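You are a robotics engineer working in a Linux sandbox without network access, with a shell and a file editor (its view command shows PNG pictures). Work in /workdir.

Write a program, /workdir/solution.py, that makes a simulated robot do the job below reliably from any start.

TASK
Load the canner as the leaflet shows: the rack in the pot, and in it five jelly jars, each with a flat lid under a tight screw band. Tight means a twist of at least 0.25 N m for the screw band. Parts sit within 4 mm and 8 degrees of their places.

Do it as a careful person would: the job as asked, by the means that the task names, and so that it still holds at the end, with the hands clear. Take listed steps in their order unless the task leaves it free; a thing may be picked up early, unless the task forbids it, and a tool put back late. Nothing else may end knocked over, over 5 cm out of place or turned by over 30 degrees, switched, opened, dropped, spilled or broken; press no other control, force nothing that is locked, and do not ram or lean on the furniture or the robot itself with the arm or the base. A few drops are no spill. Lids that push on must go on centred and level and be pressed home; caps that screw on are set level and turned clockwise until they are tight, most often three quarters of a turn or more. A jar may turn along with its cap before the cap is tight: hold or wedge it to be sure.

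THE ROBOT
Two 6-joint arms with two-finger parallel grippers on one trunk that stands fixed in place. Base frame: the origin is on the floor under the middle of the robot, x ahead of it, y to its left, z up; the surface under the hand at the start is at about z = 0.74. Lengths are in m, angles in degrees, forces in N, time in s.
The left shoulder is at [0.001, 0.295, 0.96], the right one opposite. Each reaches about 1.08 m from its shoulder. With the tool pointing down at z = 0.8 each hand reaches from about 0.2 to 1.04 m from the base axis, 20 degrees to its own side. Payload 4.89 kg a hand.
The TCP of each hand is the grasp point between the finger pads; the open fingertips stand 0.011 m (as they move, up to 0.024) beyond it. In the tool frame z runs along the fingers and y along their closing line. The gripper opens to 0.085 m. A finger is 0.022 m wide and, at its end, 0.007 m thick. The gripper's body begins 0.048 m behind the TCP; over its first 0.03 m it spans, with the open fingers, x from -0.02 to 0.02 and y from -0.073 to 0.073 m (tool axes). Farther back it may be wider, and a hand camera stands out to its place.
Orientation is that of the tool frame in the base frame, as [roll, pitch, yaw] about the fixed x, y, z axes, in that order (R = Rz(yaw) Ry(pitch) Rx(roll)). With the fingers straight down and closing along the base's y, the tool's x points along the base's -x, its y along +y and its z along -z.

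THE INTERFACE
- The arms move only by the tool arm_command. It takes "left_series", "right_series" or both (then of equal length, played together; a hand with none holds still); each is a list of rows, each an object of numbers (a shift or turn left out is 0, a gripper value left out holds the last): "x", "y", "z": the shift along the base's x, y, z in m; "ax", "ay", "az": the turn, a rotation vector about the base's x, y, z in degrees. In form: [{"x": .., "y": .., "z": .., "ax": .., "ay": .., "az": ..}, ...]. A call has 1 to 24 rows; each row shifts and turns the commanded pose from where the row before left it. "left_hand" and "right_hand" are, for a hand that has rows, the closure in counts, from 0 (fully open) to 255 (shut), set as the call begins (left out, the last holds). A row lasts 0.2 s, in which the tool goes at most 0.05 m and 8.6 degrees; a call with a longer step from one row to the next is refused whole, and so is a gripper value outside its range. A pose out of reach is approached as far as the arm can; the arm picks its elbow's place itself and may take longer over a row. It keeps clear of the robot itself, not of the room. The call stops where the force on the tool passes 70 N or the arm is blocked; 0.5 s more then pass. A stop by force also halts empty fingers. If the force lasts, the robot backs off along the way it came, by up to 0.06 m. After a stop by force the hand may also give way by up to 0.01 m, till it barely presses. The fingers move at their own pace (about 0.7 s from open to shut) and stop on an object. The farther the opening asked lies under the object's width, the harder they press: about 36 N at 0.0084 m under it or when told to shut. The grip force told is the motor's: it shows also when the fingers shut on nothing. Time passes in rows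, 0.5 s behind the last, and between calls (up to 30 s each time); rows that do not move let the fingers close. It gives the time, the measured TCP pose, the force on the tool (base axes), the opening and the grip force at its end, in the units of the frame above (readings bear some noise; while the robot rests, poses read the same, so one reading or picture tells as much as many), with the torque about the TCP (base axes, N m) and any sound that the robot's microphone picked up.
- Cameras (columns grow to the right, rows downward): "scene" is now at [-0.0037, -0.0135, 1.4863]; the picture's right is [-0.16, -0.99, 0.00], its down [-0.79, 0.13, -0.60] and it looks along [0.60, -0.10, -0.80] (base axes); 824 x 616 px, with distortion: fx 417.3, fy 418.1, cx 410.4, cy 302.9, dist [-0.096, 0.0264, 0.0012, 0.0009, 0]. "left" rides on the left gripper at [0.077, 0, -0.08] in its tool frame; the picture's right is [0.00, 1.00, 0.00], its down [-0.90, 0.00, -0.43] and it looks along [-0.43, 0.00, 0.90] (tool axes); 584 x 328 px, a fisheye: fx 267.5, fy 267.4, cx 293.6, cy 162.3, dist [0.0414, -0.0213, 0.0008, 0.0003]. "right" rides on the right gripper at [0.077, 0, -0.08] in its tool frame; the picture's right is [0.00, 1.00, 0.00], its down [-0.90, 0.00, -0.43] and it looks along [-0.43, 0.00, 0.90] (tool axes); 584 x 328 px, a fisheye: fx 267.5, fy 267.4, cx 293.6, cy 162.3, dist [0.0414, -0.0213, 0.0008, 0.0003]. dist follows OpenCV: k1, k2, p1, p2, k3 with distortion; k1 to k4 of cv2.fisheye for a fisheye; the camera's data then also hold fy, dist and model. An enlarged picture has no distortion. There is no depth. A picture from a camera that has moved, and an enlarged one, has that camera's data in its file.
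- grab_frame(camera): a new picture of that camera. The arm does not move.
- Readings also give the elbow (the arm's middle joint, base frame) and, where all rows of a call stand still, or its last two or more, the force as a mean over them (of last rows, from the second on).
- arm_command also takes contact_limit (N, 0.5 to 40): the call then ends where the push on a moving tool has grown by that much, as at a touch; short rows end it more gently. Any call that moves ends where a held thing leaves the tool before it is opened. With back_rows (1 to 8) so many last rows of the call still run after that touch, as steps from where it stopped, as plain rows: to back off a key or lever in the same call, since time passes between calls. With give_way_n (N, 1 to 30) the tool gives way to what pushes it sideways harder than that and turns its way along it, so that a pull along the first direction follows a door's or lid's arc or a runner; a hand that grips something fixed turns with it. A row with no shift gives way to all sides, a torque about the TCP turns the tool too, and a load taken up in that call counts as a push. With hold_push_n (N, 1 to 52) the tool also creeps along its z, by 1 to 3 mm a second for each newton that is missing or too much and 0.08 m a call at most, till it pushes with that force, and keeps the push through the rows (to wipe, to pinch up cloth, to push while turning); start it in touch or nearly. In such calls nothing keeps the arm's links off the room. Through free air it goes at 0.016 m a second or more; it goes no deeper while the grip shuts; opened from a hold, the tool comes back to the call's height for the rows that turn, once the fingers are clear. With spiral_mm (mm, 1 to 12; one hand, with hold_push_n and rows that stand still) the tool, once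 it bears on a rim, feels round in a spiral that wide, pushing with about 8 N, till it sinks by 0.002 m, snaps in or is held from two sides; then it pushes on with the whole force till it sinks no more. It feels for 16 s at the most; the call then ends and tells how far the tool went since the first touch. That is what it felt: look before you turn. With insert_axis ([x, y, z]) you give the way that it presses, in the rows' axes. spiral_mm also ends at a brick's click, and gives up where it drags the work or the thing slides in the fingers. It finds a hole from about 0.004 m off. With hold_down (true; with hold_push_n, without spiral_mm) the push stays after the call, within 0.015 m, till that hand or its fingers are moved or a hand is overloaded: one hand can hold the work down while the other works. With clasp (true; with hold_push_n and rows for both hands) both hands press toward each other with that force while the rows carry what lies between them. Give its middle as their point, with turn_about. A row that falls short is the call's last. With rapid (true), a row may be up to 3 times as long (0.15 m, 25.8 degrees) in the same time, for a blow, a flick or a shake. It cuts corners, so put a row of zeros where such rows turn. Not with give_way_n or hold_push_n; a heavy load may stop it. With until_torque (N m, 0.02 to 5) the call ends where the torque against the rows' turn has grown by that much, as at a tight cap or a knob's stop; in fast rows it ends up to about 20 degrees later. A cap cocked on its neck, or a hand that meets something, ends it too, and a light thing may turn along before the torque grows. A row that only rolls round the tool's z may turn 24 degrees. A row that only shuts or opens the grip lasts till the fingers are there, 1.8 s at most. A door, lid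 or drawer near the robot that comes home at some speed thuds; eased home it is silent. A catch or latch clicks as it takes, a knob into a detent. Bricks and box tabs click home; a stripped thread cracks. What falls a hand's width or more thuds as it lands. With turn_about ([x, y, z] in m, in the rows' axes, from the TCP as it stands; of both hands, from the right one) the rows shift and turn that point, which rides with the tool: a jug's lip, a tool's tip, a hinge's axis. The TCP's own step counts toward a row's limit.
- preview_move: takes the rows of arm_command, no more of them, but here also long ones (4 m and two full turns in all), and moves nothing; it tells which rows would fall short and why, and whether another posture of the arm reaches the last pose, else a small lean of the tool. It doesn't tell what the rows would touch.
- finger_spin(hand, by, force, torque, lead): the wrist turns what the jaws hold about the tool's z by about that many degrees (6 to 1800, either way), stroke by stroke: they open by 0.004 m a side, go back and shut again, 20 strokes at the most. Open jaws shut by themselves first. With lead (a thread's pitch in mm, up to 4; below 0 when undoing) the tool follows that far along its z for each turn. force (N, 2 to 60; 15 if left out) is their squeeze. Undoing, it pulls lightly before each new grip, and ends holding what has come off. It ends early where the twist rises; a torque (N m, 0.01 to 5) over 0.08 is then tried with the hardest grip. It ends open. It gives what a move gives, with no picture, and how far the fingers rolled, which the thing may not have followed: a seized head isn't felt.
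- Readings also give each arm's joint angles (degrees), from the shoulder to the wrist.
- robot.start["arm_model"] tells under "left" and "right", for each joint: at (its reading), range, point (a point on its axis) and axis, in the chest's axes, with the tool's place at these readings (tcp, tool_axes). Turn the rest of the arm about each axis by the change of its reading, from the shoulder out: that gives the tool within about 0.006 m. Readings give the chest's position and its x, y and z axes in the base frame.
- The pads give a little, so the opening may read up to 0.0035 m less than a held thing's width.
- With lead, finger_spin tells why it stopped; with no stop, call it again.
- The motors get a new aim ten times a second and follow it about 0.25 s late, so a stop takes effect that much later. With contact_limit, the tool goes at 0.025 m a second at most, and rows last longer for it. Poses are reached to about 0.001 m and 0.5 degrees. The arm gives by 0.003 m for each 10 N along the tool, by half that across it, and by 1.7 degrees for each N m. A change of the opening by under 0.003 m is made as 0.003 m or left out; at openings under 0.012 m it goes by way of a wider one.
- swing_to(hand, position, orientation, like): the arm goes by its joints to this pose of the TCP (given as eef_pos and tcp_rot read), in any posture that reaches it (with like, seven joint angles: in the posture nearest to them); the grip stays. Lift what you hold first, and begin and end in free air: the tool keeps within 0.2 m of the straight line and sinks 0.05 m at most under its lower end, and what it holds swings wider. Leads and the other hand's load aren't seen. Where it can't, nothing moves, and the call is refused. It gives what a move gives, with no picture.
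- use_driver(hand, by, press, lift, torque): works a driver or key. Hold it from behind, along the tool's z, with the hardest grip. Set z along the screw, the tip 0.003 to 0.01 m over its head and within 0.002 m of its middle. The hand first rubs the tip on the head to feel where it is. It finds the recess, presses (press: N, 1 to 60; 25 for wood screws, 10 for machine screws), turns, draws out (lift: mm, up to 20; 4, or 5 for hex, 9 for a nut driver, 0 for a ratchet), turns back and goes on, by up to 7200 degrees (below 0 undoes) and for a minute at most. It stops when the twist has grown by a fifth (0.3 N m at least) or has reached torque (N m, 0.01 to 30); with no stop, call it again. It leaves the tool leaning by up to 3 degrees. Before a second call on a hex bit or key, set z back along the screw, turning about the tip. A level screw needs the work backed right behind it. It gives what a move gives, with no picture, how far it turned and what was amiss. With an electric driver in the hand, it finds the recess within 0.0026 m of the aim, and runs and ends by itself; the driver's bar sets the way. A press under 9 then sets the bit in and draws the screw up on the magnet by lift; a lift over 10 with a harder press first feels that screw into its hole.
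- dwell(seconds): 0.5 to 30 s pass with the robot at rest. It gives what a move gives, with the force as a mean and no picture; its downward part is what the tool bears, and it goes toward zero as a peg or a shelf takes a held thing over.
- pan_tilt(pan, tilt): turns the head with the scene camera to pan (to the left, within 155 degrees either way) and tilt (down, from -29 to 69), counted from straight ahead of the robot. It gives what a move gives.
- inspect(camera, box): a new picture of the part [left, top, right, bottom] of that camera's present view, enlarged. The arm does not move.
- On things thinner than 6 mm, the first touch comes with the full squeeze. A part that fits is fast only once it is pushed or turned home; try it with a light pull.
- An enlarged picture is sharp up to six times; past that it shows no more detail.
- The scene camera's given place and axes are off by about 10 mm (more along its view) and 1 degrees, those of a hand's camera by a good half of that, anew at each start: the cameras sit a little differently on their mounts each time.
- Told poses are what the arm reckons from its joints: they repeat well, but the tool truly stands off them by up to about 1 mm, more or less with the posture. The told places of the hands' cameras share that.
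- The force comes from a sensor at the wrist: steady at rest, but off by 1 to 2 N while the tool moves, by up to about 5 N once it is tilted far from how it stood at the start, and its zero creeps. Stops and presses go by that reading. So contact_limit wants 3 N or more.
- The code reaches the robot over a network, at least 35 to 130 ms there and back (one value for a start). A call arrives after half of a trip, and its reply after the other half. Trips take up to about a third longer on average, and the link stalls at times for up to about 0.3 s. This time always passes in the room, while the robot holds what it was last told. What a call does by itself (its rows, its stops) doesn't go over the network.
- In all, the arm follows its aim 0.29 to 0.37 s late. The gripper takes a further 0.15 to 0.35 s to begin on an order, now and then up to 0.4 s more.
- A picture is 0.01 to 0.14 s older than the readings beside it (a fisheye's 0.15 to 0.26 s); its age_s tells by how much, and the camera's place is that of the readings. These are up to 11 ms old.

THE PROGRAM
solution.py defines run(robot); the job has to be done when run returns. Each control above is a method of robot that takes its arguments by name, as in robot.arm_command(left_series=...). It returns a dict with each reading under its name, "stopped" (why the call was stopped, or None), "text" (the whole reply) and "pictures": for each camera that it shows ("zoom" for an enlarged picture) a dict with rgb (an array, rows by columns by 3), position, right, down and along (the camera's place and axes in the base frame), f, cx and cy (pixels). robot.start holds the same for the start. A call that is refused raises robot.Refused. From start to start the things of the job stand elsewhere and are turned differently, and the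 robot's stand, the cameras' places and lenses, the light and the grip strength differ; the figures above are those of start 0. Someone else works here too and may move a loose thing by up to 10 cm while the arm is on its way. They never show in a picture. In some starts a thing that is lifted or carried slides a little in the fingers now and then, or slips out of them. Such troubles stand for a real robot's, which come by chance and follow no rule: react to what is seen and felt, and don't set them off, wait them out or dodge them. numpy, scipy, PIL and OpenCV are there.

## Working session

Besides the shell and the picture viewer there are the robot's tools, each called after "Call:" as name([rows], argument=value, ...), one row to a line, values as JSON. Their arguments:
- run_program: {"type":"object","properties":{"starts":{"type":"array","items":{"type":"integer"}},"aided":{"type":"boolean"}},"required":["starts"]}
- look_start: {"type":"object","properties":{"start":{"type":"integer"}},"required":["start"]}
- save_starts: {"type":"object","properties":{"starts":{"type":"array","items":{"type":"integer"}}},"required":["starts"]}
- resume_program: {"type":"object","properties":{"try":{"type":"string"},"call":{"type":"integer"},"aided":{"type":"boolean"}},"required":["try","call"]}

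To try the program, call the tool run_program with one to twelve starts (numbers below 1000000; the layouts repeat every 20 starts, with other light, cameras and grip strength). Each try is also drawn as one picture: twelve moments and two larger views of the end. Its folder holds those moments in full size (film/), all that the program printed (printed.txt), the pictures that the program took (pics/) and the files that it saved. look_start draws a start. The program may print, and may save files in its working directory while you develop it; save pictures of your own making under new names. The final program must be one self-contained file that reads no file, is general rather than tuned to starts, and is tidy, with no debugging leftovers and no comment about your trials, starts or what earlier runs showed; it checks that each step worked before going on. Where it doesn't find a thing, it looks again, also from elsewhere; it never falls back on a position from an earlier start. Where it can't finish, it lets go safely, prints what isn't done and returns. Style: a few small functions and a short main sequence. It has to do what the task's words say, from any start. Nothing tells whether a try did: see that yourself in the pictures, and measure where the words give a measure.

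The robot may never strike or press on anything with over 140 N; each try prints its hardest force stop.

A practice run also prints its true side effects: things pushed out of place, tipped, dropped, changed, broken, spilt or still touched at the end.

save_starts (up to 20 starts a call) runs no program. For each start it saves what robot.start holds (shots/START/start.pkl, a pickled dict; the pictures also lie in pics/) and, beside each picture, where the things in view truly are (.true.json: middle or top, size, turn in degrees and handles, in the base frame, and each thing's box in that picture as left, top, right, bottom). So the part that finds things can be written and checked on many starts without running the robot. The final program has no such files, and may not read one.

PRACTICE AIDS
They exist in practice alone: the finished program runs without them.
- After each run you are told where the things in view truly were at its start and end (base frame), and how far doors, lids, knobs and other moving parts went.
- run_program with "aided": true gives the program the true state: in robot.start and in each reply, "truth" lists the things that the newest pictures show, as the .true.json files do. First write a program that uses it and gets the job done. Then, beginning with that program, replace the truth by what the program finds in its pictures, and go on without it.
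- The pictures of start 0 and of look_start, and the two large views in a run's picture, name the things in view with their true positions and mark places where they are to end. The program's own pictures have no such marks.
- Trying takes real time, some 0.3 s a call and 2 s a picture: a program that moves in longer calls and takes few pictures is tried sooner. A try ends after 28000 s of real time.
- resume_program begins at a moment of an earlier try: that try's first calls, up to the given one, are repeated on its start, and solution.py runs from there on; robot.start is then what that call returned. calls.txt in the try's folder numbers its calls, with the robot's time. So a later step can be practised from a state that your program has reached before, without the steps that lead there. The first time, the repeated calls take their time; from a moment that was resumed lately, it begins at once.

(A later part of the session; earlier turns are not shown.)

View /tmp/m.png

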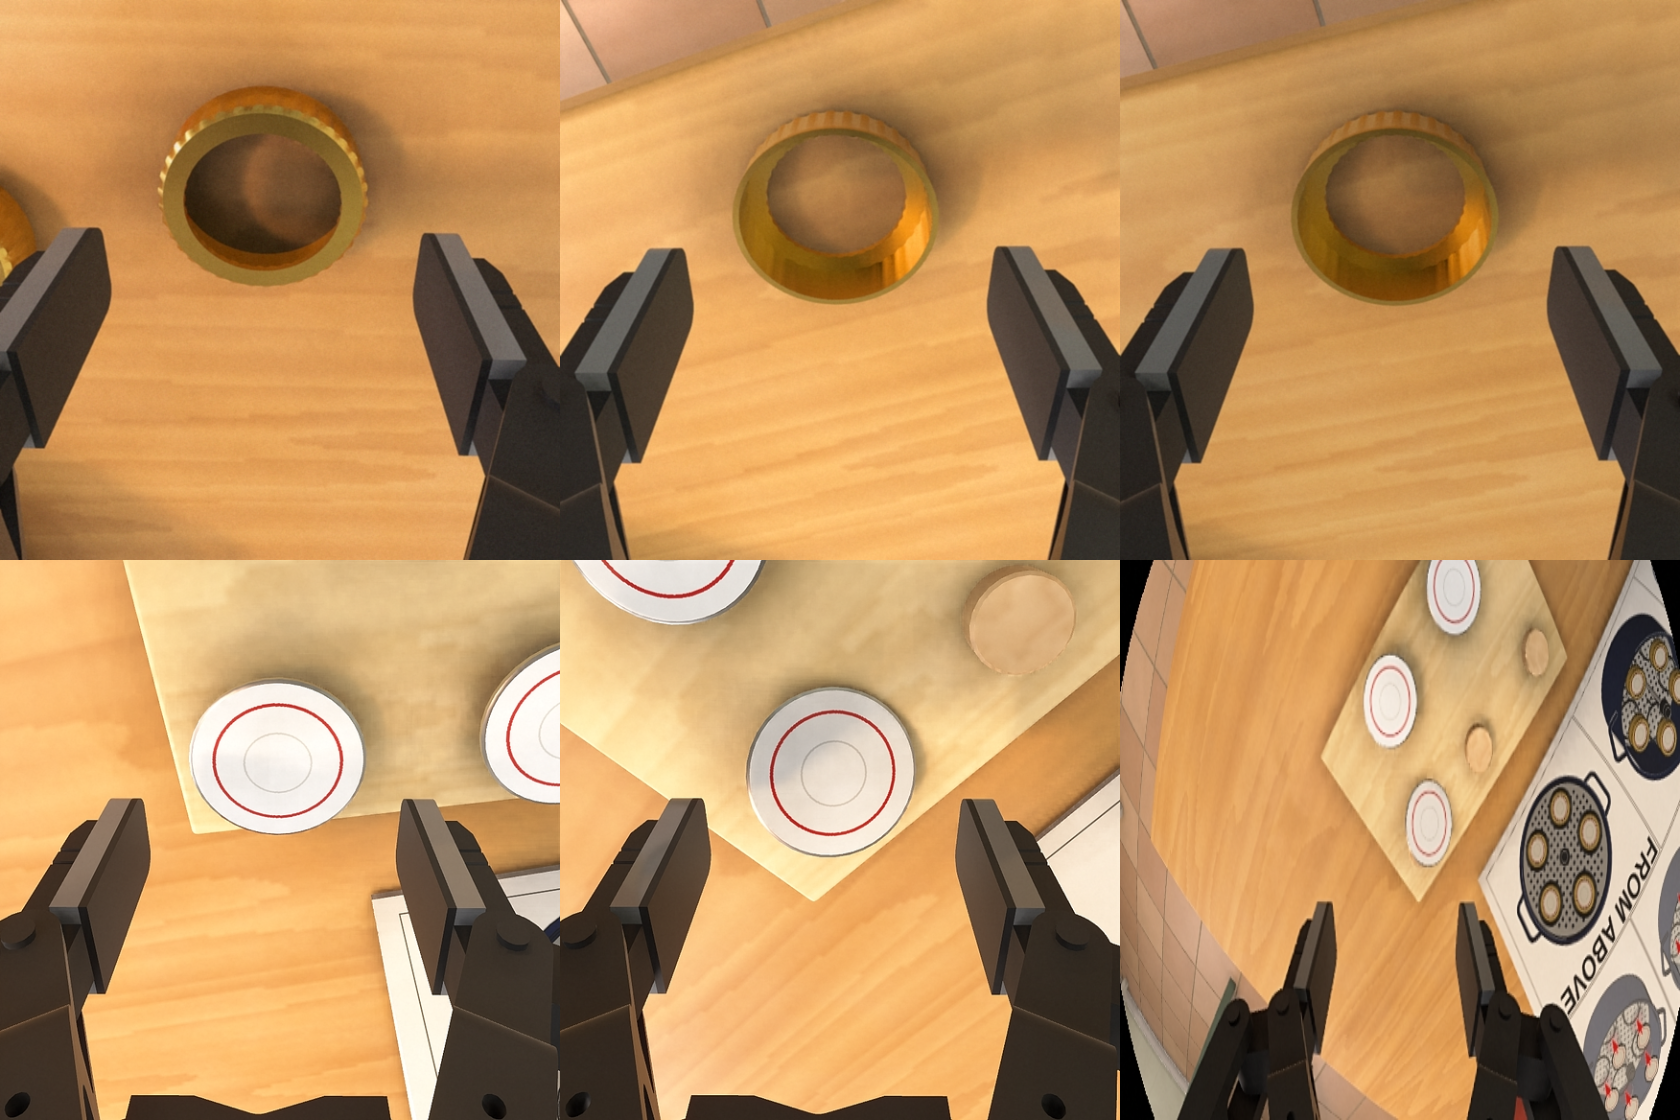

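```bash
cd /workdir/runs; for d in 0*; do [ -f $d/log.txt ] && grep -H -B2 -A1 "left the tool" $d/log.txt | cut -c1-290; done
```

```text
007_start0/log.txt- 157.2 l open [0.5609, -0.1613, 0.8023] [-178.6, -0.1, -171.7] F [4.3, 2.5, 13.3] T [-0.58, 0.16, 0.31] w 0.0693 2.3  
007_start0/log.txt- 159.3 l back [0.5572, -0.162, 0.7999] [179.9, -0.3, -101.7] F [-2.2, 1.3, 8.3] T [-0.1, 0.2, -0.53] w 0.0696 15.4  
007_start0/log.txt: 160.2 l z [0.5583, -0.1615, 0.836] [-179.7, -0.1, -100.5] F [0.1, -0.4, 0.3] T [0.07, 0.01, 0.0] w 0.0639 0.1 stopped in row 1 (left hand): the held thing left the tool; the commanded pose is now the  
007_start0/log.txt- 162.3 l grip255 [0.5586, -0.162, 0.8367] [-179.8, -0.1, -100.5] F [0.21, -0.28, 0.66] T [0.05, 0.0, 0.0] w 0.0585 35.6  
--
007_start0/log.txt- 170.0 l open [0.5616, -0.1645, 0.7969] [-178.8, 0.0, -172.4] F [4.6, -3.7, 23.1] T [-0.3, 0.33, 0.21] w 0.0711 13.6  
007_start0/log.txt- 172.1 l back [0.5601, -0.1635, 0.7976] [-178.6, -0.6, -100.5] F [-2.5, 1.0, 26.3] T [-0.26, -0.17, -0.08] w 0.0711 16.9  
007_start0/log.txt: 173.1 l z [0.559, -0.162, 0.8265] [-179.8, -0.1, -100.3] F [-0.2, -0.2, 0.4] T [0.04, -0.02, 0.02] w 0.0651 0.0 stopped in row 1 (left hand): the held thing left the tool; the commanded pose is now the  
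007_start0/log.txt- 175.3 l grip255 [0.5591, -0.1617, 0.8272] [-179.9, -0.1, -100.3] F [-0.14, 0.08, 1.92] T [0.04, 0.06, 0.01] w 0.0579 35.1  
008_start0/log.txt- 135.1 l turn52 [0.5598, -0.164, 0.8555] [179.7, -1.0, -29.8] F [-5.5, 4.0, 53.8] T [0.1, 0.15, 0.05] w 0.0513 18.7  
008_start0/log.txt-     pot [0.617, -0.112, 0.79] y-86.0 t0 | ack [0.619, -0.113, 0.814] y-86.0 t0 | jar [0.561, -0.164, 0.793] y-108.0 t0 | and [0.561, -0.164, 0.829] y-59.0 t0 REL -45.0
008_start0/log.txt: 137.9 l up [0.559, -0.1626, 0.8588] [179.9, -0.5, -29.8] F [0.8, -0.1, 2.0] T [0.02, 0.02, 0.02] w 0.042 0.3 stopped in row 5 (left hand): the held thing left the tool; the commanded pose is now the  
008_start0/log.txt-     pot [0.617, -0.112, 0.79] y-86.0 t0 | ack [0.619, -0.113, 0.814] y-86.0 t0 | jar [0.559, -0.163, 0.793] y-108.0 t0 | and [0.559, -0.163, 0.829] y-59.0 t0 REL -45.0
009_start0/log.txt- 118.8 l turn20 [0.559, -0.1624, 0.8592] [179.8, -0.2, -0.1] F [-1.4, 0.3, 17.2] T [0.1, 0.04, 0.03] w 0.0387 4.5  
009_start0/log.txt-     pot [0.617, -0.112, 0.79] y-86.0 t0 | ack [0.617, -0.112, 0.814] y-86.0 t0 | jar [0.559, -0.163, 0.793] y-112.0 t0 | and [0.559, -0.163, 0.829] y-29.0 t0 REL -11.0
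009_start0/log.txt: 119.8 l up [0.558, -0.1614, 0.8652] [-180.0, 0.3, -0.1] F [-0.6, -0.6, 0.4] T [0.09, -0.09, 0.01] w 0.0417 0.1 stopped in row 1 (left hand): the held thing left the tool; the commanded pose is now the  
009_start0/log.txt- 123.5 l back [0.5583, -0.1615, 0.8652] [-179.9, 0.5, -60.0] F [-0.3, 0.0, 0.7] T [0.01, -0.04, 0.01] w 0.0417 0.1  
--
009_start0/log.txt- 136.5 l turn52 [0.5625, -0.1636, 0.8564] [-179.4, 1.0, -164.9] F [-6.0, 7.9, 53.1] T [0.6, 0.29, 0.22] w 0.0459 16.0  
009_start0/log.txt-     pot [0.617, -0.112, 0.79] y-86.0 t0 | ack [0.619, -0.114, 0.814] y-86.0 t0 | jar [0.561, -0.165, 0.793] y-133.0 t0 | and [0.561, -0.165, 0.828] y-134.0 t0 REL -95.0
009_start0/log.txt: 137.6 l up [0.561, -0.1633, 0.8611] [-179.2, 0.6, -165.5] F [0.2, -0.2, 0.1] T [0.03, 0.04, 0.0] w 0.0381 0.0 stopped in row 1 (left hand): the held thing left the tool; the commanded pose is now the  
009_start0/log.txt-     pot [0.617, -0.112, 0.79] y-86.0 t0 | ack [0.619, -0.114, 0.814] y-86.0 t0 | jar [0.56, -0.164, 0.793] y-133.0 t0 | and [0.56, -0.164, 0.828] y-135.0 t0 REL -96.0
012_start0/log.txt-     pot [0.617, -0.112, 0.79] y-86.0 t0 | ack [0.619, -0.114, 0.814] y-86.0 t0 | jar [0.561, -0.164, 0.793] y-162.0 t0 | and [0.561, -0.164, 0.828] y-164.0 t0 REL -96.0
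012_start0/log.txt- 162.1 l up [0.5597, -0.1637, 0.8575] [-179.8, -0.4, -119.8] F [-1.2, -0.8, 17.7] T [0.15, 0.01, -0.03] w 0.0432 2.9  
012_start0/log.txt: 163.2 l up [0.5595, -0.1628, 0.8636] [180.0, -0.4, -119.8] F [0.0, 0.0, 0.4] T [0.01, -0.01, 0.01] w 0.0465 0.6 stopped in row 3 (left hand): the held thing left the tool; the commanded pose is now the  
012_start0/log.txt-     pot [0.617, -0.112, 0.79] y-86.0 t0 | ack [0.619, -0.114, 0.814] y-86.0 t0 | jar [0.56, -0.163, 0.793] y-161.0 t0 | and [0.56, -0.163, 0.828] y-164.0 t0 REL -97.0
--
012_start0/log.txt- 183.1 l turn [0.5617, -0.164, 0.8553] [-178.1, 0.6, -169.8] F [-2.9, 1.7, 57.8] T [-0.22, 0.22, 0.23] w 0.0507 20.3  
012_start0/log.txt-     pot [0.617, -0.112, 0.791] y-86.0 t0 | ack [0.62, -0.115, 0.814] y-86.0 t0 | jar [0.562, -0.167, 0.793] y170.0 t0 | and [0.562, -0.167, 0.828] y167.0 t0 REL -97.0
012_start0/log.txt: 185.3 l up [0.5607, -0.1631, 0.8578] [-179.4, 0.3, -169.9] F [-0.5, -1.5, 2.3] T [0.16, 0.02, 0.02] w 0.0456 0.0 stopped in row 4 (left hand): the held thing left the tool; the commanded pose is now the  
012_start0/log.txt- 186.7 l up [0.5613, -0.163, 0.8731] [-179.4, 0.3, -169.9] F [0.4, -0.4, 0.2] T [0.06, 0.05, 0.01] w 0.0456 0.1  
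013_start1/log.txt-  18   25.6 l 8 {'contact_limit': 5} [0.8867, 0.3176, 0.8769] d [-0.7  0.4 -0.1] [179.8, -0.1, -177.9] F [-0.6, 0.0, 0.6] T [0.0, -0.1, 0.01] w 0.0605 0.1   
013_start1/log.txt-  19   27.1 l 1 {'hand': 211} [0.8867, 0.3177, 0.8769] d [-0.7  0.5 -0.1] [179.8, -0.1, -177.9] F [-0.66, 0.21, 0.72] T [0.24, 0.0, 0.07] w 0.0277 28.2   
013_start1/log.txt:  20   28.3 l 4  [0.8867, 0.3179, 0.9941] d [-0.7  0.7 -0.9] [179.8, -0.1, -177.9] F [-0.3, 0.1, -0.3] T [-0.01, -0.05, -0.01] w 0.0148 0.0 stopped in row 4 (left hand): the held thing left the tool; the commanded pose is now the measured o  
013_start1/log.txt-  21   29.8 l 1 {'hand': 76} [0.8865, 0.3178, 0.9943] d [-0.2 -0.1  0.2] [179.8, -0.1, -177.9] F [-0.39, 0.16, 0.08] T [0.0, -0.05, 0.0] w 0.0601 0.1   
014_start0/log.txt-  12 PIC scene grab experiment/STATE
014_start0/log.txt-   TRUE jar [0.559, -0.163, 0.793] y-108 t0 | lid [0.56, -0.163, 0.833] y-43 t0 | band [0.559, -0.163, 0.83] y30 t0 | pot [0.617, -0.112, 0.79] y-86 t0 | rack [0.619, -0.112, 0.814] y-86 t0 REL 138
014_start0/log.txt:  13  123.1 l 2  [0.5573, -0.1622, 0.8605] d [ -0.7   1.8 -10.2] [-179.8, 0.0, -19.1] F [-0.8, 1.3, 2.8] T [-0.09, -0.02, -0.01] w 0.0339 0.6 stopped in row 2 (left hand): the held thing left the tool; the commanded pose is now the measured o  
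014_start0/log.txt-  14 PIC scene grab experiment/STATE
--
014_start0/log.txt-   TRUE jar [0.559, -0.164, 0.793] y-129 t0 | lid [0.559, -0.165, 0.833] y-65 t0 | band [0.559, -0.164, 0.828] y-129 t0 | pot [0.617, -0.112, 0.791] y-86 t0 | rack [0.619, -0.112, 0.814] y-86 t0 REL 0
014_start0/log.txt-  24  142.0 l 1  [0.5596, -0.1606, 0.8585] d [-0.3 -1.   5.7] [179.2, 0.0, 140.9] F [-1.5, 6.0, 33.9] T [0.52, -0.23, 0.05] w 0.0312 4.8   
014_start0/log.txt:  25  144.1 l 1  [0.5615, -0.1594, 0.8579] d [2.2 0.1 5.4] [179.0, 0.6, 140.9] F [-0.7, 0.3, 6.3] T [0.04, -0.08, -0.02] w 0.0345 0.7 stopped in row 1 (left hand): the held thing left the tool; the commanded pose is now the measured o  
014_start0/log.txt-  26  145.6 l 1  [0.5605, -0.1609, 0.8578] d [ 1.1 -0.5  5.9] [178.8, 0.6, 141.0] F [2.3, 0.8, 15.9] T [0.04, 0.12, -0.03] w 0.036 0.2   
015_start0/log.txt-   8  114.6 l 1  [0.5585, -0.1639, 0.8627] d [ 0.  -0.2  4.6] [-179.9, -0.1, -59.5] F [-0.6, 0.6, 10.5] T [0.1, 0.14, 0.03] w 0.0435 1.2   
015_start0/log.txt-   9  116.3 l 1  [0.5586, -0.164, 0.8622] d [ 0.3 -0.5  1.7] [179.9, -0.2, -59.5] F [0.4, -2.2, 10.2] T [0.11, 0.06, -0.01] w 0.0456 0.0   
015_start0/log.txt:  10  117.8 l 1  [0.559, -0.164, 0.8635] d [ 0.5 -0.   3.6] [180.0, 0.2, -59.5] F [-0.3, -0.1, 3.9] T [0.05, -0.04, 0.02] w 0.0393 0.1 stopped in row 1 (left hand): the held thing left the tool; the commanded pose is now the measured o  
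015_start0/log.txt-  11  118.7 l 1  [0.5587, -0.1641, 0.8633] d [ 0.3 -0.5  4.3] [-179.8, -0.1, -59.5] F [0.0, 0.8, 13.0] T [0.07, -0.04, 0.02] w 0.0396 1.8   
--
015_start0/log.txt-  15 PIC scene grab experiment/STATE
015_start0/log.txt-   TRUE jar [0.559, -0.163, 0.793] y-109 t0 | lid [0.559, -0.163, 0.833] y-44 t0 | band [0.559, -0.163, 0.83] y30 t0 | pot [0.617, -0.112, 0.79] y-86 t0 | rack [0.617, -0.113, 0.814] y-86 t0 REL 139
015_start0/log.txt:  16  125.7 l 3  [0.5576, -0.1623, 0.8655] d [-2.   0.9 -7.7] [179.8, 0.4, -19.5] F [0.4, -0.2, -0.2] T [0.04, 0.07, 0.0] w 0.0432 0.1 stopped in row 3 (left hand): the held thing left the tool; the commanded pose is now the measured o  
015_start0/log.txt-  17  126.8 l 2  [0.5577, -0.1625, 0.8676] d [ 0.1 -0.2 -0.6] [179.8, 0.4, -19.5] F [0.0, -0.4, 0.1] T [0.06, -0.01, 0.0] w 0.0432 0.0   
--
015_start0/log.txt-  54 PIC scene grab experiment/STATE
015_start0/log.txt-   TRUE jar [0.558, -0.161, 0.793] y111 t0 | lid [0.557, -0.161, 0.833] y174 t0 | band [0.558, -0.161, 0.828] y109 t0 | pot [0.617, -0.112, 0.791] y-86 t0 | rack [0.617, -0.113, 0.814] y-86 t0 REL -2
015_start0/log.txt:  55  173.1 l 4  [0.5546, -0.1592, 0.8585] d [ -3.    3.  -26.6] [-178.9, 0.7, 18.0] F [0.2, 0.7, 2.1] T [0.03, 0.05, 0.02] w 0.0432 0.1 stopped in row 4 (left hand): the held thing left the tool; the commanded pose is now the measured o  
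015_start0/log.txt-  56  174.3 l 2  [0.5544, -0.1591, 0.8685] d [-0.2  0.1 -0.4] [-180.0, 0.8, 17.9] F [-0.1, -0.5, 0.6] T [0.07, -0.04, 0.0] w 0.0432 0.0   
--
015_start0/log.txt-  78 PIC scene grab experiment/STATE
015_start0/log.txt-   TRUE jar [0.557, -0.162, 0.793] y45 t0 | lid [0.556, -0.162, 0.833] y108 t0 | band [0.557, -0.162, 0.828] y42 t0 | pot [0.617, -0.112, 0.79] y-86 t0 | rack [0.616, -0.112, 0.814] y-86 t0 REL -3
015_start0/log.txt:  79  204.7 l 4  [0.5534, -0.1611, 0.8588] d [ -3.2   2.1 -28.6] [178.5, 0.3, -125.6] F [-0.4, 0.1, -0.1] T [0.0, -0.05, 0.01] w 0.0411 0.1 stopped in row 4 (left hand): the held thing left the tool; the commanded pose is now the measured o  
015_start0/log.txt-  80  205.8 l 2  [0.5533, -0.1609, 0.8689] d [-0.1  0.2  0.4] [179.8, 0.2, -125.6] F [-0.1, -1.1, 0.0] T [0.17, -0.01, 0.0] w 0.0411 0.0   
016_start0/log.txt-  31  158.8 l 4  [0.5574, -0.1628, 0.8585] d [ -2.8   2.6 -15.9] [180.0, -0.1, -115.3] F [-0.5, 0.3, 22.0] T [0.11, 0.14, 0.01] w 0.0384 3.9   
016_start0/log.txt-  32  159.8 l 2  [0.5569, -0.1624, 0.8586] d [-0.5  0.4 -9.8] [179.9, 0.0, -115.4] F [2.0, -0.6, 4.4] T [0.11, -0.04, 0.0] w 0.0375 0.6   
016_start0/log.txt:  33  160.8 l 2  [0.5563, -0.1622, 0.8669] d [-1.1  0.6 -1.5] [179.8, 0.0, -115.4] F [-0.2, -0.1, 0.3] T [0.0, -0.03, -0.01] w 0.0417 0.2 stopped in row 2 (left hand): the held thing left the tool; the commanded pose is now the measured o  
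016_start0/log.txt-  34 PIC scene grab experiment/STATE
--
016_start0/log.txt-  41  170.9 l 4 {'until_torque': 0.33} [0.5554, -0.1624, 0.856] d [-0.2 -0.4 -0.2] [179.9, 0.3, -150.3] F [2.0, -1.8, 50.4] T [-0.1, -0.12, 0.28] w 0.0471 17.5   
016_start0/log.txt-  42  173.1 l 4  [0.5554, -0.162, 0.8565] d [ -2.7   2.6 -16.6] [179.9, 0.2, -150.5] F [1.8, -0.9, 17.9] T [-0.06, -0.07, 0.03] w 0.0459 4.8   
016_start0/log.txt:  43  174.7 l 2  [0.555, -0.1619, 0.8587] d [-0.4  0.1 -9.7] [179.9, 0.2, -150.6] F [-0.2, 0.2, 3.3] T [0.01, 0.02, -0.01] w 0.0375 0.0 stopped in row 1 (left hand): the held thing left the tool; the commanded pose is now the measured o  
016_start0/log.txt-  44  176.4 l 2  [0.555, -0.1617, 0.8667] d [-0.4  0.3 -1.7] [179.8, 0.2, -150.6] F [-0.2, -0.3, -0.2] T [0.05, -0.03, 0.0] w 0.042 0.0   
--
016_start0/log.txt-  52  187.1 l 4  [0.555, -0.1638, 0.8555] d [-0.4 -1.6 -2.4] [-179.6, -0.1, 174.8] F [2.7, -8.4, 51.9] T [-0.38, -0.25, 0.13] w 0.0429 15.6   
016_start0/log.txt-  53  189.3 l 4  [0.5549, -0.1625, 0.8561] d [ -2.9   3.6 -16.9] [-179.8, -0.2, 174.5] F [1.8, 0.3, 14.6] T [-0.1, 0.0, 0.01] w 0.0423 0.1   
016_start0/log.txt:  54  190.7 l 2  [0.5533, -0.16, 0.8592] d [-1.6  2.5 -9.5] [179.3, -0.8, 174.4] F [-0.4, -0.4, 0.2] T [0.06, -0.05, 0.0] w 0.0393 0.0 stopped in row 2 (left hand): the held thing left the tool; the commanded pose is now the measured o  
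016_start0/log.txt-  55  191.8 l 2  [0.5556, -0.1627, 0.8692] d [ 0.7 -0.2  0.5] [-179.8, -0.8, 174.4] F [0.2, -0.3, 0.6] T [0.03, 0.02, 0.01] w 0.0387 0.0   
--
016_start0/log.txt-  73  215.2 l 4  [0.5536, -0.1592, 0.8566] d [0.1 0.  0. ] [-179.9, -0.4, 105.1] F [1.0, 0.3, 55.0] T [0.04, -0.07, 0.18] w 0.0441 16.1   
016_start0/log.txt-  74  217.6 l 4  [0.5538, -0.159, 0.8587] d [ -2.7   2.6 -16.4] [-179.8, 0.0, 104.9] F [1.2, 0.0, 22.4] T [0.12, -0.06, -0.01] w 0.0351 3.0   
016_start0/log.txt:  75  219.3 l 2  [0.5529, -0.1589, 0.8588] d [-0.9  0.1 -9.9] [-179.7, -0.3, 104.5] F [0.4, -0.3, 0.8] T [0.07, 0.04, 0.03] w 0.0387 0.1 stopped in row 2 (left hand): the held thing left the tool; the commanded pose is now the measured o  
016_start0/log.txt-  76  220.4 l 2  [0.5539, -0.159, 0.8681] d [ 0.1  0.  -0.6] [-179.6, -0.4, 104.5] F [-0.5, -0.5, 0.2] T [0.07, -0.07, 0.01] w 0.0384 0.0   
--
016_start0/log.txt-  94  243.3 l 4  [0.5559, -0.1587, 0.8552] d [-0.4 -0.2 -0.2] [179.8, 0.6, 35.5] F [4.0, -4.7, 51.3] T [-0.22, -0.26, 0.28] w 0.0501 18.0   
016_start0/log.txt-  95  245.5 l 4  [0.5553, -0.1582, 0.8573] d [ -3.3   2.7 -15.1] [-180.0, 0.3, 34.9] F [0.8, 0.0, 24.7] T [0.01, -0.2, 0.0] w 0.0435 4.3   
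016_start0/log.txt:  96  247.1 l 2  [0.5543, -0.1569, 0.8582] d [-1.   1.3 -9.8] [-179.4, 0.6, 35.1] F [0.6, -0.3, -0.3] T [0.04, 0.08, 0.01] w 0.0453 0.1 stopped in row 2 (left hand): the held thing left the tool; the commanded pose is now the measured o  
016_start0/log.txt-  97  248.2 l 2  [0.5553, -0.1582, 0.8683] d [0.  0.  0.3] [-180.0, 0.7, 35.1] F [0.2, -0.4, 0.2] T [0.06, 0.02, 0.02] w 0.0453 0.1   
021_start14/log.txt- 324  443.6 l 1  [0.6114, 0.0031, 0.8412] d [-0.2 -0.1  0.4] [-179.8, -1.0, 132.5] F [-1.8, -0.6, 12.2] T [0.08, -0.23, -0.01] w 0.0518 9.3   
021_start14/log.txt- 325  445.0 l 1  [0.612, 0.0029, 0.8456] d [-0.3  0.2 -1. ] [179.9, -0.9, 132.5] F [-0.6, 0.8, 8.4] T [0.0, -0.18, -0.01] w 0.0457 3.2   
021_start14/log.txt: 326  445.9 l 2  [0.6116, 0.0033, 0.8673] d [-0.4  0.4 -5. ] [180.0, -1.2, 132.5] F [-0.1, -0.4, -0.7] T [0.05, -0.03, -0.02] w 0.0407 0.2 stopped in row 2 (left hand): the held thing left the tool; the commanded pose is now the measured o  
021_start14/log.txt- 327  447.0 l 2  [0.6115, 0.0033, 0.8725] d [-0.5  0.4  0.2] [179.9, -1.2, 132.5] F [-0.5, 0.0, -0.6] T [-0.01, -0.09, 0.0] w 0.0396 0.0   
--
021_start14/log.txt- 337  458.3 l 3  [0.6115, 0.0024, 0.8582] d [ 0.  -0.2  0.6] [-179.8, 0.2, -101.7] F [-0.3, -1.1, 17.3] T [0.0, -0.27, 0.14] w 0.0407 2.9   
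021_start14/log.txt- 338  460.5 l 3  [0.6116, 0.0027, 0.8539] d [ 3.6 -1.4 16.4] [-179.9, 0.1, -101.9] F [2.4, -2.0, 50.4] T [-0.01, -0.37, 0.01] w 0.049 19.6   
021_start14/log.txt: 339  462.5 l 1  [0.6062, 0.0041, 0.8323] d [ -4.4   0.9 -15.7] [177.9, 0.3, -102.0] F [-1.9, 0.3, 10.4] T [0.01, -0.12, -0.01] w 0.072 6.1 stopped in row 1 (left hand): the held thing left the tool; the commanded pose is now the measured o  
021_start14/log.txt- 340  463.3 l 1  [0.6079, 0.0032, 0.8386] d [ 0.9 -0.5  1.8] [178.3, 0.2, -102.0] F [-0.3, 0.2, 11.8] T [0.01, -0.16, -0.01] w 0.0565 8.9   
021_start14/log.txt- 341  464.2 l 1  [0.6084, 0.0031, 0.8431] d [-0.4  0.3 -0.6] [178.8, 0.1, -102.0] F [-2.5, 0.9, 10.5] T [-0.01, -0.16, 0.0] w 0.0497 5.7   
< truncated lines 98-1246 >
...he commanded pose is now the measured   
024_start15/log.txt- 442 PIC right grab screw_on/run_down/STATE
--
024_start15/log.txt-  # height 5.3 left 1.3 twist -0.02
024_start15/log.txt- 476  629.3 r 1  [0.7716, -0.0636, 0.8602] d [-0.8 -0.2 -6.9] [180.0, 0.0, 37.0] F [-1.6, -0.4, 5.4] T [0.1, 0.03, -0.01] w 0.0381 0.1   
024_start15/log.txt: 477  630.3 r 1  [0.7723, -0.0637, 0.8605] d [ 0.3 -0.2 -1.9] [180.0, 0.1, 37.0] F [0.0, -0.1, 0.7] T [0.03, -0.01, 0.0] w 0.0381 0.2 stopped in row 1 (right hand): the held thing left the tool; the commanded pose is now the measured   
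024_start15/log.txt- 478  631.4 r 2  [0.7723, -0.0638, 0.8737] d [ 0.  -0.1  0.4] [180.0, 0.1, 37.0] F [-0.2, -0.5, -0.3] T [0.08, -0.04, -0.02] w 0.0413 0.0   
--
024_start15/log.txt-  # height 1.6 left -0.3 twist 0.04
024_start15/log.txt- 486  645.0 r 1  [0.7712, -0.0635, 0.8589] d [-1.6 -0.6 -7. ] [-179.9, 0.1, 153.0] F [-0.5, -0.2, 4.5] T [0.02, 0.01, -0.02] w 0.0367 0.0   
024_start15/log.txt: 487  646.0 r 1  [0.7713, -0.0635, 0.8592] d [-0.2 -0.1 -1.5] [-179.9, 0.0, 153.0] F [-0.1, 0.2, 0.6] T [-0.02, -0.01, 0.0] w 0.0373 0.1 stopped in row 1 (right hand): the held thing left the tool; the commanded pose is now the measured   
024_start15/log.txt- 488  647.1 r 2  [0.7713, -0.0633, 0.8731] d [ 0.   0.2 -0.2] [-179.9, 0.1, 153.0] F [0.2, 0.1, -0.1] T [0.0, 0.03, 0.0] w 0.0405 0.2   
--
024_start15/log.txt-  # height 5.1 left 1.2 twist 0.06
024_start15/log.txt- 525  711.9 r 1  [0.6819, -0.0887, 0.8603] d [-1.5 -0.4 -7.2] [179.9, 0.1, 37.4] F [-0.6, -0.5, 3.3] T [0.01, -0.05, 0.01] w 0.0365 0.0   
024_start15/log.txt: 526  712.7 r 2  [0.6817, -0.0888, 0.8719] d [-0.2 -0.1 -1.4] [-180.0, 0.1, 37.4] F [-0.3, -0.2, -0.1] T [0.05, 0.0, -0.02] w 0.0365 0.1 stopped in row 2 (right hand): the held thing left the tool; the commanded pose is now the measured   
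024_start15/log.txt- 527 PIC right grab screw_on/run_down/STATE
--
024_start15/log.txt-  # height 1.9 left -0.1 twist 0.0
024_start15/log.txt- 534  725.3 r 1  [0.6819, -0.0874, 0.8589] d [-1.2 -0.3 -7.7] [-179.9, -0.1, 126.2] F [-0.9, -0.5, 4.1] T [0.03, -0.07, 0.0] w 0.0381 0.1   
024_start15/log.txt: 535  726.1 r 2  [0.6819, -0.0876, 0.8711] d [ 0.  -0.2 -2.2] [-179.8, -0.2, 126.2] F [-0.3, 0.5, -0.7] T [-0.06, -0.02, -0.02] w 0.0381 0.0 stopped in row 2 (right hand): the held thing left the tool; the commanded pose is now the measured   
024_start15/log.txt- 536 PIC right grab screw_on/run_down/STATE
--
024_start15/log.txt- 586  804.5 r 5 {'contact_limit': 4} [0.6774, -0.1792, 0.8424] d [-0.1  0.6 -0.1] [179.6, 0.0, 49.6] F [-0.1, 0.0, 0.6] T [0.04, -0.01, 0.02] w 0.0683 0.0   
024_start15/log.txt- 587  805.8 r 1 {'hand': 118} [0.6774, -0.1792, 0.8427] d [0.  0.  0.3] [179.6, 0.0, 49.6] F [-0.33, -0.12, 1.02] T [0.02, -0.05, 0.01] w 0.0591 25.3   
024_start15/log.txt: 588  807.1 r 5  [0.6771, -0.1792, 0.9955] d [-0.3  0.   0.5] [-179.8, -0.2, 49.6] F [-0.2, -0.4, 0.3] T [0.06, 0.0, -0.01] w 0.0456 0.0 stopped in row 5 (right hand): the held thing left the tool; the commanded pose is now the measured   
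024_start15/log.txt- 589  808.5 r 1 {'hand': 52} [0.677, -0.1793, 0.9953] d [-0.1 -0.1 -0.2] [-179.7, -0.1, 49.6] F [-0.21, -0.5, -0.4] T [0.08, 0.02, 0.0] w 0.0683 0.1   
024_start17/log.txt- 317  451.9 r 1  [0.8831, -0.0786, 0.8591] d [-1.5 -0.4 -7.6] [-179.9, -0.2, 95.9] F [-1.6, -1.0, 7.1] T [0.04, 0.0, 0.0] w 0.0408 0.3   
024_start17/log.txt- 318  452.8 r 1  [0.8839, -0.0784, 0.859] d [ 0.3  0.1 -2.8] [-179.8, -0.2, 95.9] F [-1.5, 0.2, 3.8] T [-0.02, -0.07, 0.0] w 0.0408 0.2   
024_start17/log.txt: 319  453.7 r 2  [0.8837, -0.0784, 0.8718] d [-0.2  0.  -1.5] [179.7, -0.2, 95.9] F [-0.5, -0.7, 0.2] T [0.1, -0.07, -0.03] w 0.0408 0.0 stopped in row 2 (right hand): the held thing left the tool; the commanded pose is now the measured   
024_start17/log.txt- 320 PIC right grab screw_on/run_down/STATE
--
024_start17/log.txt- 363  528.9 l 1  [0.8423, 0.0034, 0.8587] d [-1.1  0.4 -7.1] [179.9, 0.3, 62.9] F [-0.8, -0.8, 5.3] T [0.18, 0.04, 0.0] w 0.0415 0.3   
024_start17/log.txt- 364  529.8 l 1  [0.8423, 0.0034, 0.8588] d [-0.4  0.1 -2.2] [179.9, 0.3, 62.9] F [0.0, -0.9, 2.5] T [0.13, 0.01, 0.0] w 0.0415 0.0   
024_start17/log.txt: 365  530.7 l 2  [0.843, 0.0032, 0.872] d [ 0.7 -0.2 -1.3] [179.9, 0.3, 62.9] F [0.5, -0.9, -0.6] T [0.14, 0.07, -0.02] w 0.0413 0.0 stopped in row 2 (left hand): the held thing left the tool; the commanded pose is now the measured o  
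024_start17/log.txt- 366 PIC left grab screw_on/run_down/STATE
--
024_start17/log.txt-  # height 5.7 left 1.7 twist 0.04
024_start17/log.txt- 400  593.6 r 1  [0.7513, -0.0106, 0.8605] d [-0.9 -0.8 -6.7] [179.7, 0.0, 40.9] F [-0.4, -1.3, 5.7] T [0.15, 0.06, 0.02] w 0.0413 0.5   
024_start17/log.txt: 401  594.1 r 1  [0.7515, -0.0101, 0.8605] d [-0.1  0.4 -1.9] [179.7, 0.0, 40.9] F [-0.1, -1.9, 3.2] T [0.17, 0.06, 0.02] w 0.0413 0.5 stopped in row 1 (right hand): the held thing left the tool; the commanded pose is now the measured   
024_start17/log.txt- 402  595.2 r 2  [0.7517, -0.0099, 0.8731] d [ 0.2  0.2 -0.2] [-180.0, 0.3, 40.9] F [0.0, -0.9, 0.4] T [0.14, 0.0, 0.0] w 0.0413 0.0   
--
024_start17/log.txt-  # height 2.1 left -0.1 twist 0.12
024_start17/log.txt- 410  607.7 r 1  [0.7515, -0.0101, 0.859] d [-1.2 -0.5 -7.5] [-179.7, -0.1, 112.2] F [-0.9, -0.9, 5.2] T [0.08, -0.01, 0.01] w 0.0413 0.0   
024_start17/log.txt: 411  608.6 r 2  [0.7515, -0.0103, 0.8706] d [ 0.  -0.2 -2.7] [179.8, 0.1, 112.2] F [-0.1, -0.4, 0.6] T [0.06, -0.01, 0.0] w 0.0413 0.1 stopped in row 2 (right hand): the held thing left the tool; the commanded pose is now the measured   
024_start17/log.txt- 412 PIC right grab screw_on/run_down/STATE
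024_start5/log.txt-  # height 5.4 left 1.6 twist 0.04
024_start5/log.txt- 309  430.8 l 1  [0.7982, 0.0123, 0.8602] d [-0.6  0.9 -6.8] [179.8, 0.1, 0.0] F [-1.6, -1.2, 6.6] T [0.02, 0.07, 0.01] w 0.0373 0.0   
024_start5/log.txt: 310  431.8 l 1  [0.7989, 0.012, 0.8602] d [ 0.3 -0.1 -2.4] [179.8, -0.3, 0.0] F [-0.3, -1.6, 2.2] T [0.09, 0.01, 0.01] w 0.0403 0.1 stopped in row 1 (left hand): the held thing left the tool; the commanded pose is now the measured o  
024_start5/log.txt- 311  432.9 l 2  [0.7987, 0.0121, 0.8731] d [-0.2  0.1 -0.2] [179.8, -0.4, 0.0] F [0.7, 0.8, 0.3] T [-0.14, 0.11, -0.02] w 0.0403 0.1   
--
024_start5/log.txt-  # height 1.9 left 0.3 twist 0.14
024_start5/log.txt- 320  448.2 l 1  [0.7992, 0.0126, 0.8591] d [-1.9  0.6 -9.4] [-179.8, 0.2, 89.1] F [-1.5, 1.0, 8.2] T [0.02, 0.09, 0.06] w 0.0373 1.3   
024_start5/log.txt: 321  449.2 l 1  [0.7998, 0.0125, 0.8588] d [-0.   0.1 -3.8] [-179.8, 0.2, 89.2] F [0.2, 0.4, 0.4] T [-0.07, 0.02, 0.0] w 0.0403 0.1 stopped in row 1 (left hand): the held thing left the tool; the commanded pose is now the measured o  
024_start5/log.txt- 322  450.3 l 2  [0.7997, 0.0126, 0.8729] d [-0.1  0.1 -0.4] [-179.8, 0.2, 89.2] F [0.5, 0.3, -0.1] T [-0.06, 0.08, -0.01] w 0.0409 0.0   
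--
024_start5/log.txt-  # height 1.7 left -0.2 twist 0.12
024_start5/log.txt- 367  520.4 l 1  [0.8432, 0.09, 0.8588] d [-0.9  0.5 -7.1] [-180.0, 0.3, 113.4] F [-0.2, -0.2, 4.6] T [0.11, 0.07, -0.03] w 0.038 0.1   
024_start5/log.txt: 368  521.2 l 2  [0.8426, 0.0901, 0.8701] d [-0.6  0.1 -3.2] [-179.9, 0.2, 113.4] F [0.2, -0.1, -0.2] T [0.0, 0.04, 0.0] w 0.038 0.0 stopped in row 2 (left hand): the held thing left the tool; the commanded pose is now the measured o  
024_start5/log.txt- 369 PIC left grab screw_on/run_down/STATE
--
024_start5/log.txt-  # height 5.5 left 1.7 twist 0.03
024_start5/log.txt- 402  578.5 l 1  [0.7821, 0.1603, 0.8604] d [-0.9  0.5 -7.7] [-179.8, 0.1, 10.4] F [-0.2, 0.3, 4.8] T [-0.11, 0.03, -0.02] w 0.0363 0.1   
024_start5/log.txt: 403  579.4 l 1  [0.782, 0.1603, 0.8602] d [-0.5  0.1 -2.1] [-179.8, 0.1, 10.4] F [0.8, 0.3, 0.4] T [-0.06, 0.11, 0.0] w 0.0413 0.0 stopped in row 1 (left hand): the held thing left the tool; the commanded pose is now the measured o  
024_start5/log.txt- 404  580.5 l 2  [0.7822, 0.1606, 0.8732] d [ 0.2  0.3 -0.1] [-179.8, 0.1, 10.4] F [0.4, -0.1, -0.4] T [0.0, 0.05, -0.01] w 0.0413 0.0   
--
024_start5/log.txt- 411  593.1 l 12  [0.7826, 0.1602, 0.8584] d [0.1 0.2 0.7] [179.9, 0.1, 108.5] F [0.9, -1.4, 21.0] T [0.1, 0.01, 0.15] w 0.0376 3.7   
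024_start5/log.txt-  # height 1.8 left 0.1 twist 0.15
024_start5/log.txt: 412  594.8 l 1  [0.7829, 0.1601, 0.8583] d [-1.4  0.2 -9.4] [179.9, 0.0, 108.0] F [0.0, 0.0, 1.5] T [0.03, -0.06, 0.0] w 0.0409 0.1 stopped in row 1 (left hand): the held thing left the tool; the commanded pose is now the measured o  
024_start5/log.txt- 413  595.9 l 2  [0.7827, 0.1602, 0.8734] d [-0.2  0.1  0.1] [179.9, 0.1, 107.9] F [0.8, -0.5, -0.1] T [0.07, 0.13, -0.03] w 0.0409 0.1   
--
024_start5/log.txt-  # height 1.9 left 0.4 twist 0.0
024_start5/log.txt- 456  662.8 l 1  [0.7002, 0.1205, 0.859] d [-1.2  0.3 -6.7] [-179.9, 0.0, 95.1] F [-0.9, 0.7, 4.5] T [-0.04, -0.03, 0.01] w 0.0373 1.8   
024_start5/log.txt: 457  663.6 l 2  [0.7002, 0.1208, 0.8711] d [ 0.   0.3 -2.2] [179.6, 0.0, 95.1] F [0.0, -0.3, -0.5] T [0.04, 0.0, -0.02] w 0.0403 0.0 stopped in row 2 (left hand): the held thing left the tool; the commanded pose is now the measured o  
024_start5/log.txt- 458 PIC left grab screw_on/run_down/STATE
--
024_start5/log.txt-  # height 5.2 left 1.8 twist 0.04
024_start5/log.txt- 492  718.7 l 1  [0.7073, 0.0315, 0.8607] d [-1.   1.1 -8.3] [179.9, 0.3, -0.5] F [-0.4, -1.3, 4.0] T [0.06, 0.09, 0.0] w 0.037 0.0   
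024_start5/log.txt: 493  719.6 l 2  [0.7075, 0.0316, 0.8719] d [ 0.2  0.1 -1.4] [180.0, -0.1, -0.5] F [0.3, -0.2, -0.2] T [0.03, 0.03, -0.01] w 0.037 0.0 stopped in row 2 (left hand): the held thing left the tool; the commanded pose is now the measured o  
024_start5/log.txt- 494 PIC left grab screw_on/run_down/STATE
--
024_start5/log.txt-  # height 1.8 left 0.0 twist 0.12
024_start5/log.txt- 501  732.7 l 1  [0.7083, 0.0305, 0.859] d [-1.3  0.4 -7.6] [179.8, 0.2, 97.3] F [2.2, 0.3, 4.8] T [-0.03, 0.07, -0.03] w 0.0373 0.8   
024_start5/log.txt: 502  733.9 l 1  [0.7079, 0.0305, 0.8589] d [-0.7  0.1 -2. ] [-180.0, 0.2, 97.3] F [0.2, 0.6, 0.4] T [-0.08, 0.02, -0.01] w 0.0409 0.0 stopped in row 1 (left hand): the held thing left the tool; the commanded pose is now the measured o  
024_start5/log.txt- 503  735.0 l 2  [0.7078, 0.0309, 0.873] d [-0.1  0.4 -0.3] [179.9, 0.2, 97.3] F [0.8, -0.2, -0.2] T [0.04, 0.11, -0.03] w 0.0409 0.0   
024_start7/log.txt-  # height 4.7 left 1.3 twist 0.03
024_start7/log.txt- 317  438.4 l 1  [0.7834, 0.0132, 0.8599] d [-0.5  0.1 -6.9] [180.0, 0.2, 0.0] F [-1.1, -0.5, 4.8] T [0.08, 0.07, 0.0] w 0.038 1.1   
024_start7/log.txt: 318  439.5 l 1  [0.7839, 0.0132, 0.8601] d [ 0.1  0.1 -1.8] [-180.0, -0.2, 0.0] F [0.4, -0.6, 0.2] T [0.1, 0.06, 0.0] w 0.0376 0.0 stopped in row 1 (left hand): the held thing left the tool; the commanded pose is now the measured o  
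024_start7/log.txt- 319  440.6 l 2  [0.7838, 0.0131, 0.873] d [-0.1 -0.1 -0.3] [-180.0, -0.2, 0.0] F [0.4, -0.2, -0.1] T [0.03, 0.05, -0.02] w 0.0404 0.1   
--
024_start7/log.txt- 326  452.5 l 10  [0.7839, 0.0138, 0.858] d [-0.2  1.   0.8] [-179.9, -0.1, 125.0] F [-0.9, 1.0, 18.3] T [0.18, 0.01, -0.01] w 0.038 7.8   
024_start7/log.txt-  # height 1.5 left -0.3 twist -0.01
024_start7/log.txt: 327  454.2 l 1  [0.7837, 0.0133, 0.8582] d [-1.6  0.  -7.9] [-179.8, -0.3, 125.0] F [-0.4, -0.5, 1.1] T [0.07, -0.02, -0.01] w 0.0392 0.1 stopped in row 1 (left hand): the held thing left the tool; the commanded pose is now the measured o  
024_start7/log.txt- 328  455.3 l 2  [0.7839, 0.0133, 0.8733] d [0.2 0.  0. ] [-179.7, -0.3, 125.0] F [-0.2, -0.7, -0.9] T [0.12, -0.04, 0.01] w 0.0396 0.0   
--
024_start7/log.txt- 405  574.6 l 1  [0.7843, 0.1633, 0.8625] d [ 1.4 -0.3  6.9] [179.9, 0.0, -29.6] F [0.0, 0.1, 12.6] T [0.12, -0.02, 0.0] w 0.0416 1.7   
024_start7/log.txt- 406  576.2 l 1  [0.7835, 0.1629, 0.8629] d [-0.4 -0.5  2.7] [179.6, 0.1, -29.6] F [-0.2, -1.4, 15.4] T [0.07, 0.0, 0.01] w 0.0372 0.0   
024_start7/log.txt: 407  579.5 l 16  [0.7859, 0.1635, 0.8611] d [2.4 0.6 1.8] [179.1, 0.4, 120.9] F [0.5, 0.1, 2.9] T [0.04, -0.04, 0.0] w 0.0384 0.1 stopped in row 11 (left hand): the held thing left the tool; the commanded pose is now the measured   
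024_start7/log.txt-  # height 4.6 left 2.8 twist 0.0
--
024_start7/log.txt-  # height 2.5 left -0.3 twist 0.13
024_start7/log.txt- 416  595.2 l 1  [0.7835, 0.1641, 0.8585] d [-1.4  0.1 -8.2] [180.0, 0.2, 45.5] F [-0.1, -1.3, 4.8] T [0.18, 0.06, 0.0] w 0.0372 0.1   
024_start7/log.txt: 417  596.2 l 1  [0.7837, 0.164, 0.8587] d [-0.2 -0.  -1.7] [-179.9, 0.2, 45.5] F [0.7, -1.2, 0.7] T [0.2, 0.05, 0.0] w 0.0372 0.3 stopped in row 1 (left hand): the held thing left the tool; the commanded pose is now the measured o  
024_start7/log.txt- 418  597.3 l 2  [0.7837, 0.1639, 0.8729] d [ 0.  -0.1 -0.4] [-179.9, 0.2, 45.5] F [-0.4, 0.1, -0.1] T [-0.01, -0.08, -0.02] w 0.0413 0.1   
--
024_start7/log.txt- 502  745.6 l 1  [0.696, 0.0419, 0.8593] d [ 1.4 -0.3  7.2] [179.8, 0.0, -40.6] F [0.4, -1.2, 13.1] T [0.1, -0.04, 0.0] w 0.0413 1.7   
024_start7/log.txt- 503  746.6 l 1  [0.6956, 0.0413, 0.8592] d [-0.1 -0.7  1.8] [-179.9, 0.3, -40.6] F [-0.3, -0.2, 17.1] T [0.15, -0.15, 0.0] w 0.0416 2.7   
024_start7/log.txt: 504  748.2 l 9  [0.695, 0.042, 0.8593] d [-0.6  0.7  2.1] [179.7, 0.1, -80.6] F [-0.6, -0.7, 0.2] T [0.1, -0.1, 0.0] w 0.042 0.0 stopped in row 3 (left hand): the held thing left the tool; the commanded pose is now the measured o  
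024_start7/log.txt-  # height 1.3 left 1.0 twist 0.0
--
024_start7/log.txt-  # height 1.0 left -0.2 twist 0.11
024_start7/log.txt- 513  758.5 l 1  [0.6964, 0.0416, 0.8585] d [-1.5  0.1 -8.1] [180.0, -0.1, 169.2] F [-0.9, -0.5, 4.5] T [0.15, -0.07, 0.04] w 0.0372 1.1   
024_start7/log.txt: 514  759.4 l 2  [0.696, 0.0416, 0.8715] d [-0.4  0.  -1.8] [-179.9, -0.2, 169.2] F [-0.2, -0.5, -1.2] T [0.07, -0.03, 0.0] w 0.038 0.1 stopped in row 2 (left hand): the held thing left the tool; the commanded pose is now the measured o  
024_start7/log.txt- 515 PIC left grab screw_on/run_down/STATE
025_start29/log.txt- 270  373.5 r 5 {'contact_limit': 4} [0.5391, 0.1629, 0.7659] d [0.3 0.3 0.4] [179.8, -0.2, -179.9] F [-0.7, 0.2, 0.4] T [0.0, -0.1, 0.01] w 0.0696 0.0   
025_start29/log.txt- 271  375.0 r 1 {'hand': 106} [0.5391, 0.1629, 0.766] d [0.  0.  0.1] [179.8, -0.1, -179.9] F [-0.68, 0.17, 0.19] T [-0.01, -0.07, 0.01] w 0.0591 30.3   
025_start29/log.txt: 272  376.6 r 5  [0.5391, 0.1628, 0.9252] d [ 0.  -0.1  0.2] [-179.8, -0.2, -179.9] F [-0.7, -0.7, -0.7] T [0.13, -0.07, -0.01] w 0.0495 0.1 stopped in row 5 (right hand): the held thing left the tool; the commanded pose is now the measured  ['heard'] 
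025_start29/log.txt- 273  378.0 r 1 {'hand': 46} [0.5392, 0.1628, 0.9252] d [0.1 0.  0. ] [-179.8, -0.2, -179.9] F [-0.73, -0.67, -0.59] T [0.09, -0.1, -0.02] w 0.0696 0.1   
```

```bash
cd /workdir/runs; for d in 017* 018* 02[1-5]*; do echo $d $(grep -c "" $d/log.txt) $(tail -1 $d/log.txt) ; grep -E "^  # (trouble)" $d/log.txt | cut -c1-100 | uniq -c; done; ls 025_start29 | grep -v pkl; cat 025_start29/printed.txt | tail; nproc
```

```text
017_start14 191 real time 516.1506624221802 cpu 8.967189782
      4   # trouble place the jar is not where it was
017_start17 72 real time 118.70806503295898 cpu 3.813774783
      4   # trouble load_rack the rack is not where it was
017_start3 193 real time 431.89753317832947 cpu 10.759329362
      4   # trouble place the jar does not stay in its place
018_start14 237 real time 659.6979374885559 cpu 15.652136081
      4   # trouble place the lid does not show clearly
018_start17 547 real time 2209.555059194565 cpu 18.218675202
      4   # trouble place the band does not go into its place
018_start3 236 real time 657.1314907073975 cpu 15.198447783
      4   # trouble place the lid does not show clearly
021_start14 2325 real time 16546.796438217163 cpu 30.276098062
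      1   # trouble tighten a band does not take the twist
      4   # trouble tighten_again a band does not take the twist
      1   # trouble tighten a band does not take the twist
      4   # trouble tighten_again a band does not take the twist
      1   # trouble tighten a band does not take the twist
      1   # trouble tighten_again a band does not take the twist
      1   # trouble tighten a band does not take the twist
      4   # trouble tighten_again a band does not take the twist
      1   # trouble tighten a band does not take the twist
      4   # trouble tighten_again a band does not take the twist
      1   # trouble centre_rack the rack does not stay in the middle of the pot
021_start17 2221 real time 15875.436336755753 cpu 30.285895068
      1   # trouble tighten a band does not take the twist
      4   # trouble tighten_again a band does not take the twist
      1   # trouble tighten a band does not take the twist
      4   # trouble tighten_again a band does not take the twist
      2   # trouble tighten a band does not take the twist
      2   # trouble tighten_again a band does not take the twist
      1   # trouble tighten a band does not take the twist
      4   # trouble tighten_again a band does not take the twist
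021_start3 691 real time 3290.8242700099945 cpu 17.943854774
      1   # trouble place the jar slipped out
      1   # trouble place there is no room for the hand
022_start0 116 real time 663.6504490375519 cpu 1.340321182
023_start0 122 real time 548.0787379741669 cpu 2.378006308
024_start1 859 real time 7682.529315948486 cpu 18.317625323
      1   # trouble screw_on the capped jar slipped out
024_start10 636 real time 4176.149890899658 cpu 22.866625695
      1   # trouble place there is no band on the lid
      4   # trouble place_again no band is to be seen
024_start15 964 real time 7609.56320977211 cpu 19.327810118
      2   # trouble screw_on the capped jar slipped out
024_start17 710 real time 6138.077818155289 cpu 17.387632835
      1   # trouble screw_on the lid does not show where it should be
      2   # trouble screw_on_again the lid does not show where it should be
      1   # trouble screw_on_again there is no band on the lid
      1   # trouble screw_on_again the lid does not show where it should be
024_start5 818 real time 7103.7865200042725 cpu 17.894926152
024_start7 837 real time 6953.370156049728 cpu 17.632541048
025_start29 634 real time 3959.7342479228973 cpu 23.419004445
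      1   # trouble place the band slipped out
      1   # trouble place the band does not stay in its place
      4   # trouble place_again the band does not stay in its place
025_start32 621 real time 4734.838412761688 cpu 97.003117299
      1   # trouble place the lid slipped out
      1   # trouble place the jaws missed the lid
      2   # trouble place the lid does not stay in its place
      4   # trouble place_again the lid does not stay in its place
calls.txt
film
film.png
log.txt
pics
printed.txt
solution.py
Done: rack into the pot
Done: jars into the rack
Done: lids onto the jars
Trying again: the band slipped out.
Trying again: the band does not stay in its place.
Trying again: the band does not stay in its place.
Trying again: the band does not stay in its place.
Trying again: the band does not stay in its place.
Stopped: the band does not stay in its place. Not done: bands onto the lids, bands tight, rack checked
2
```

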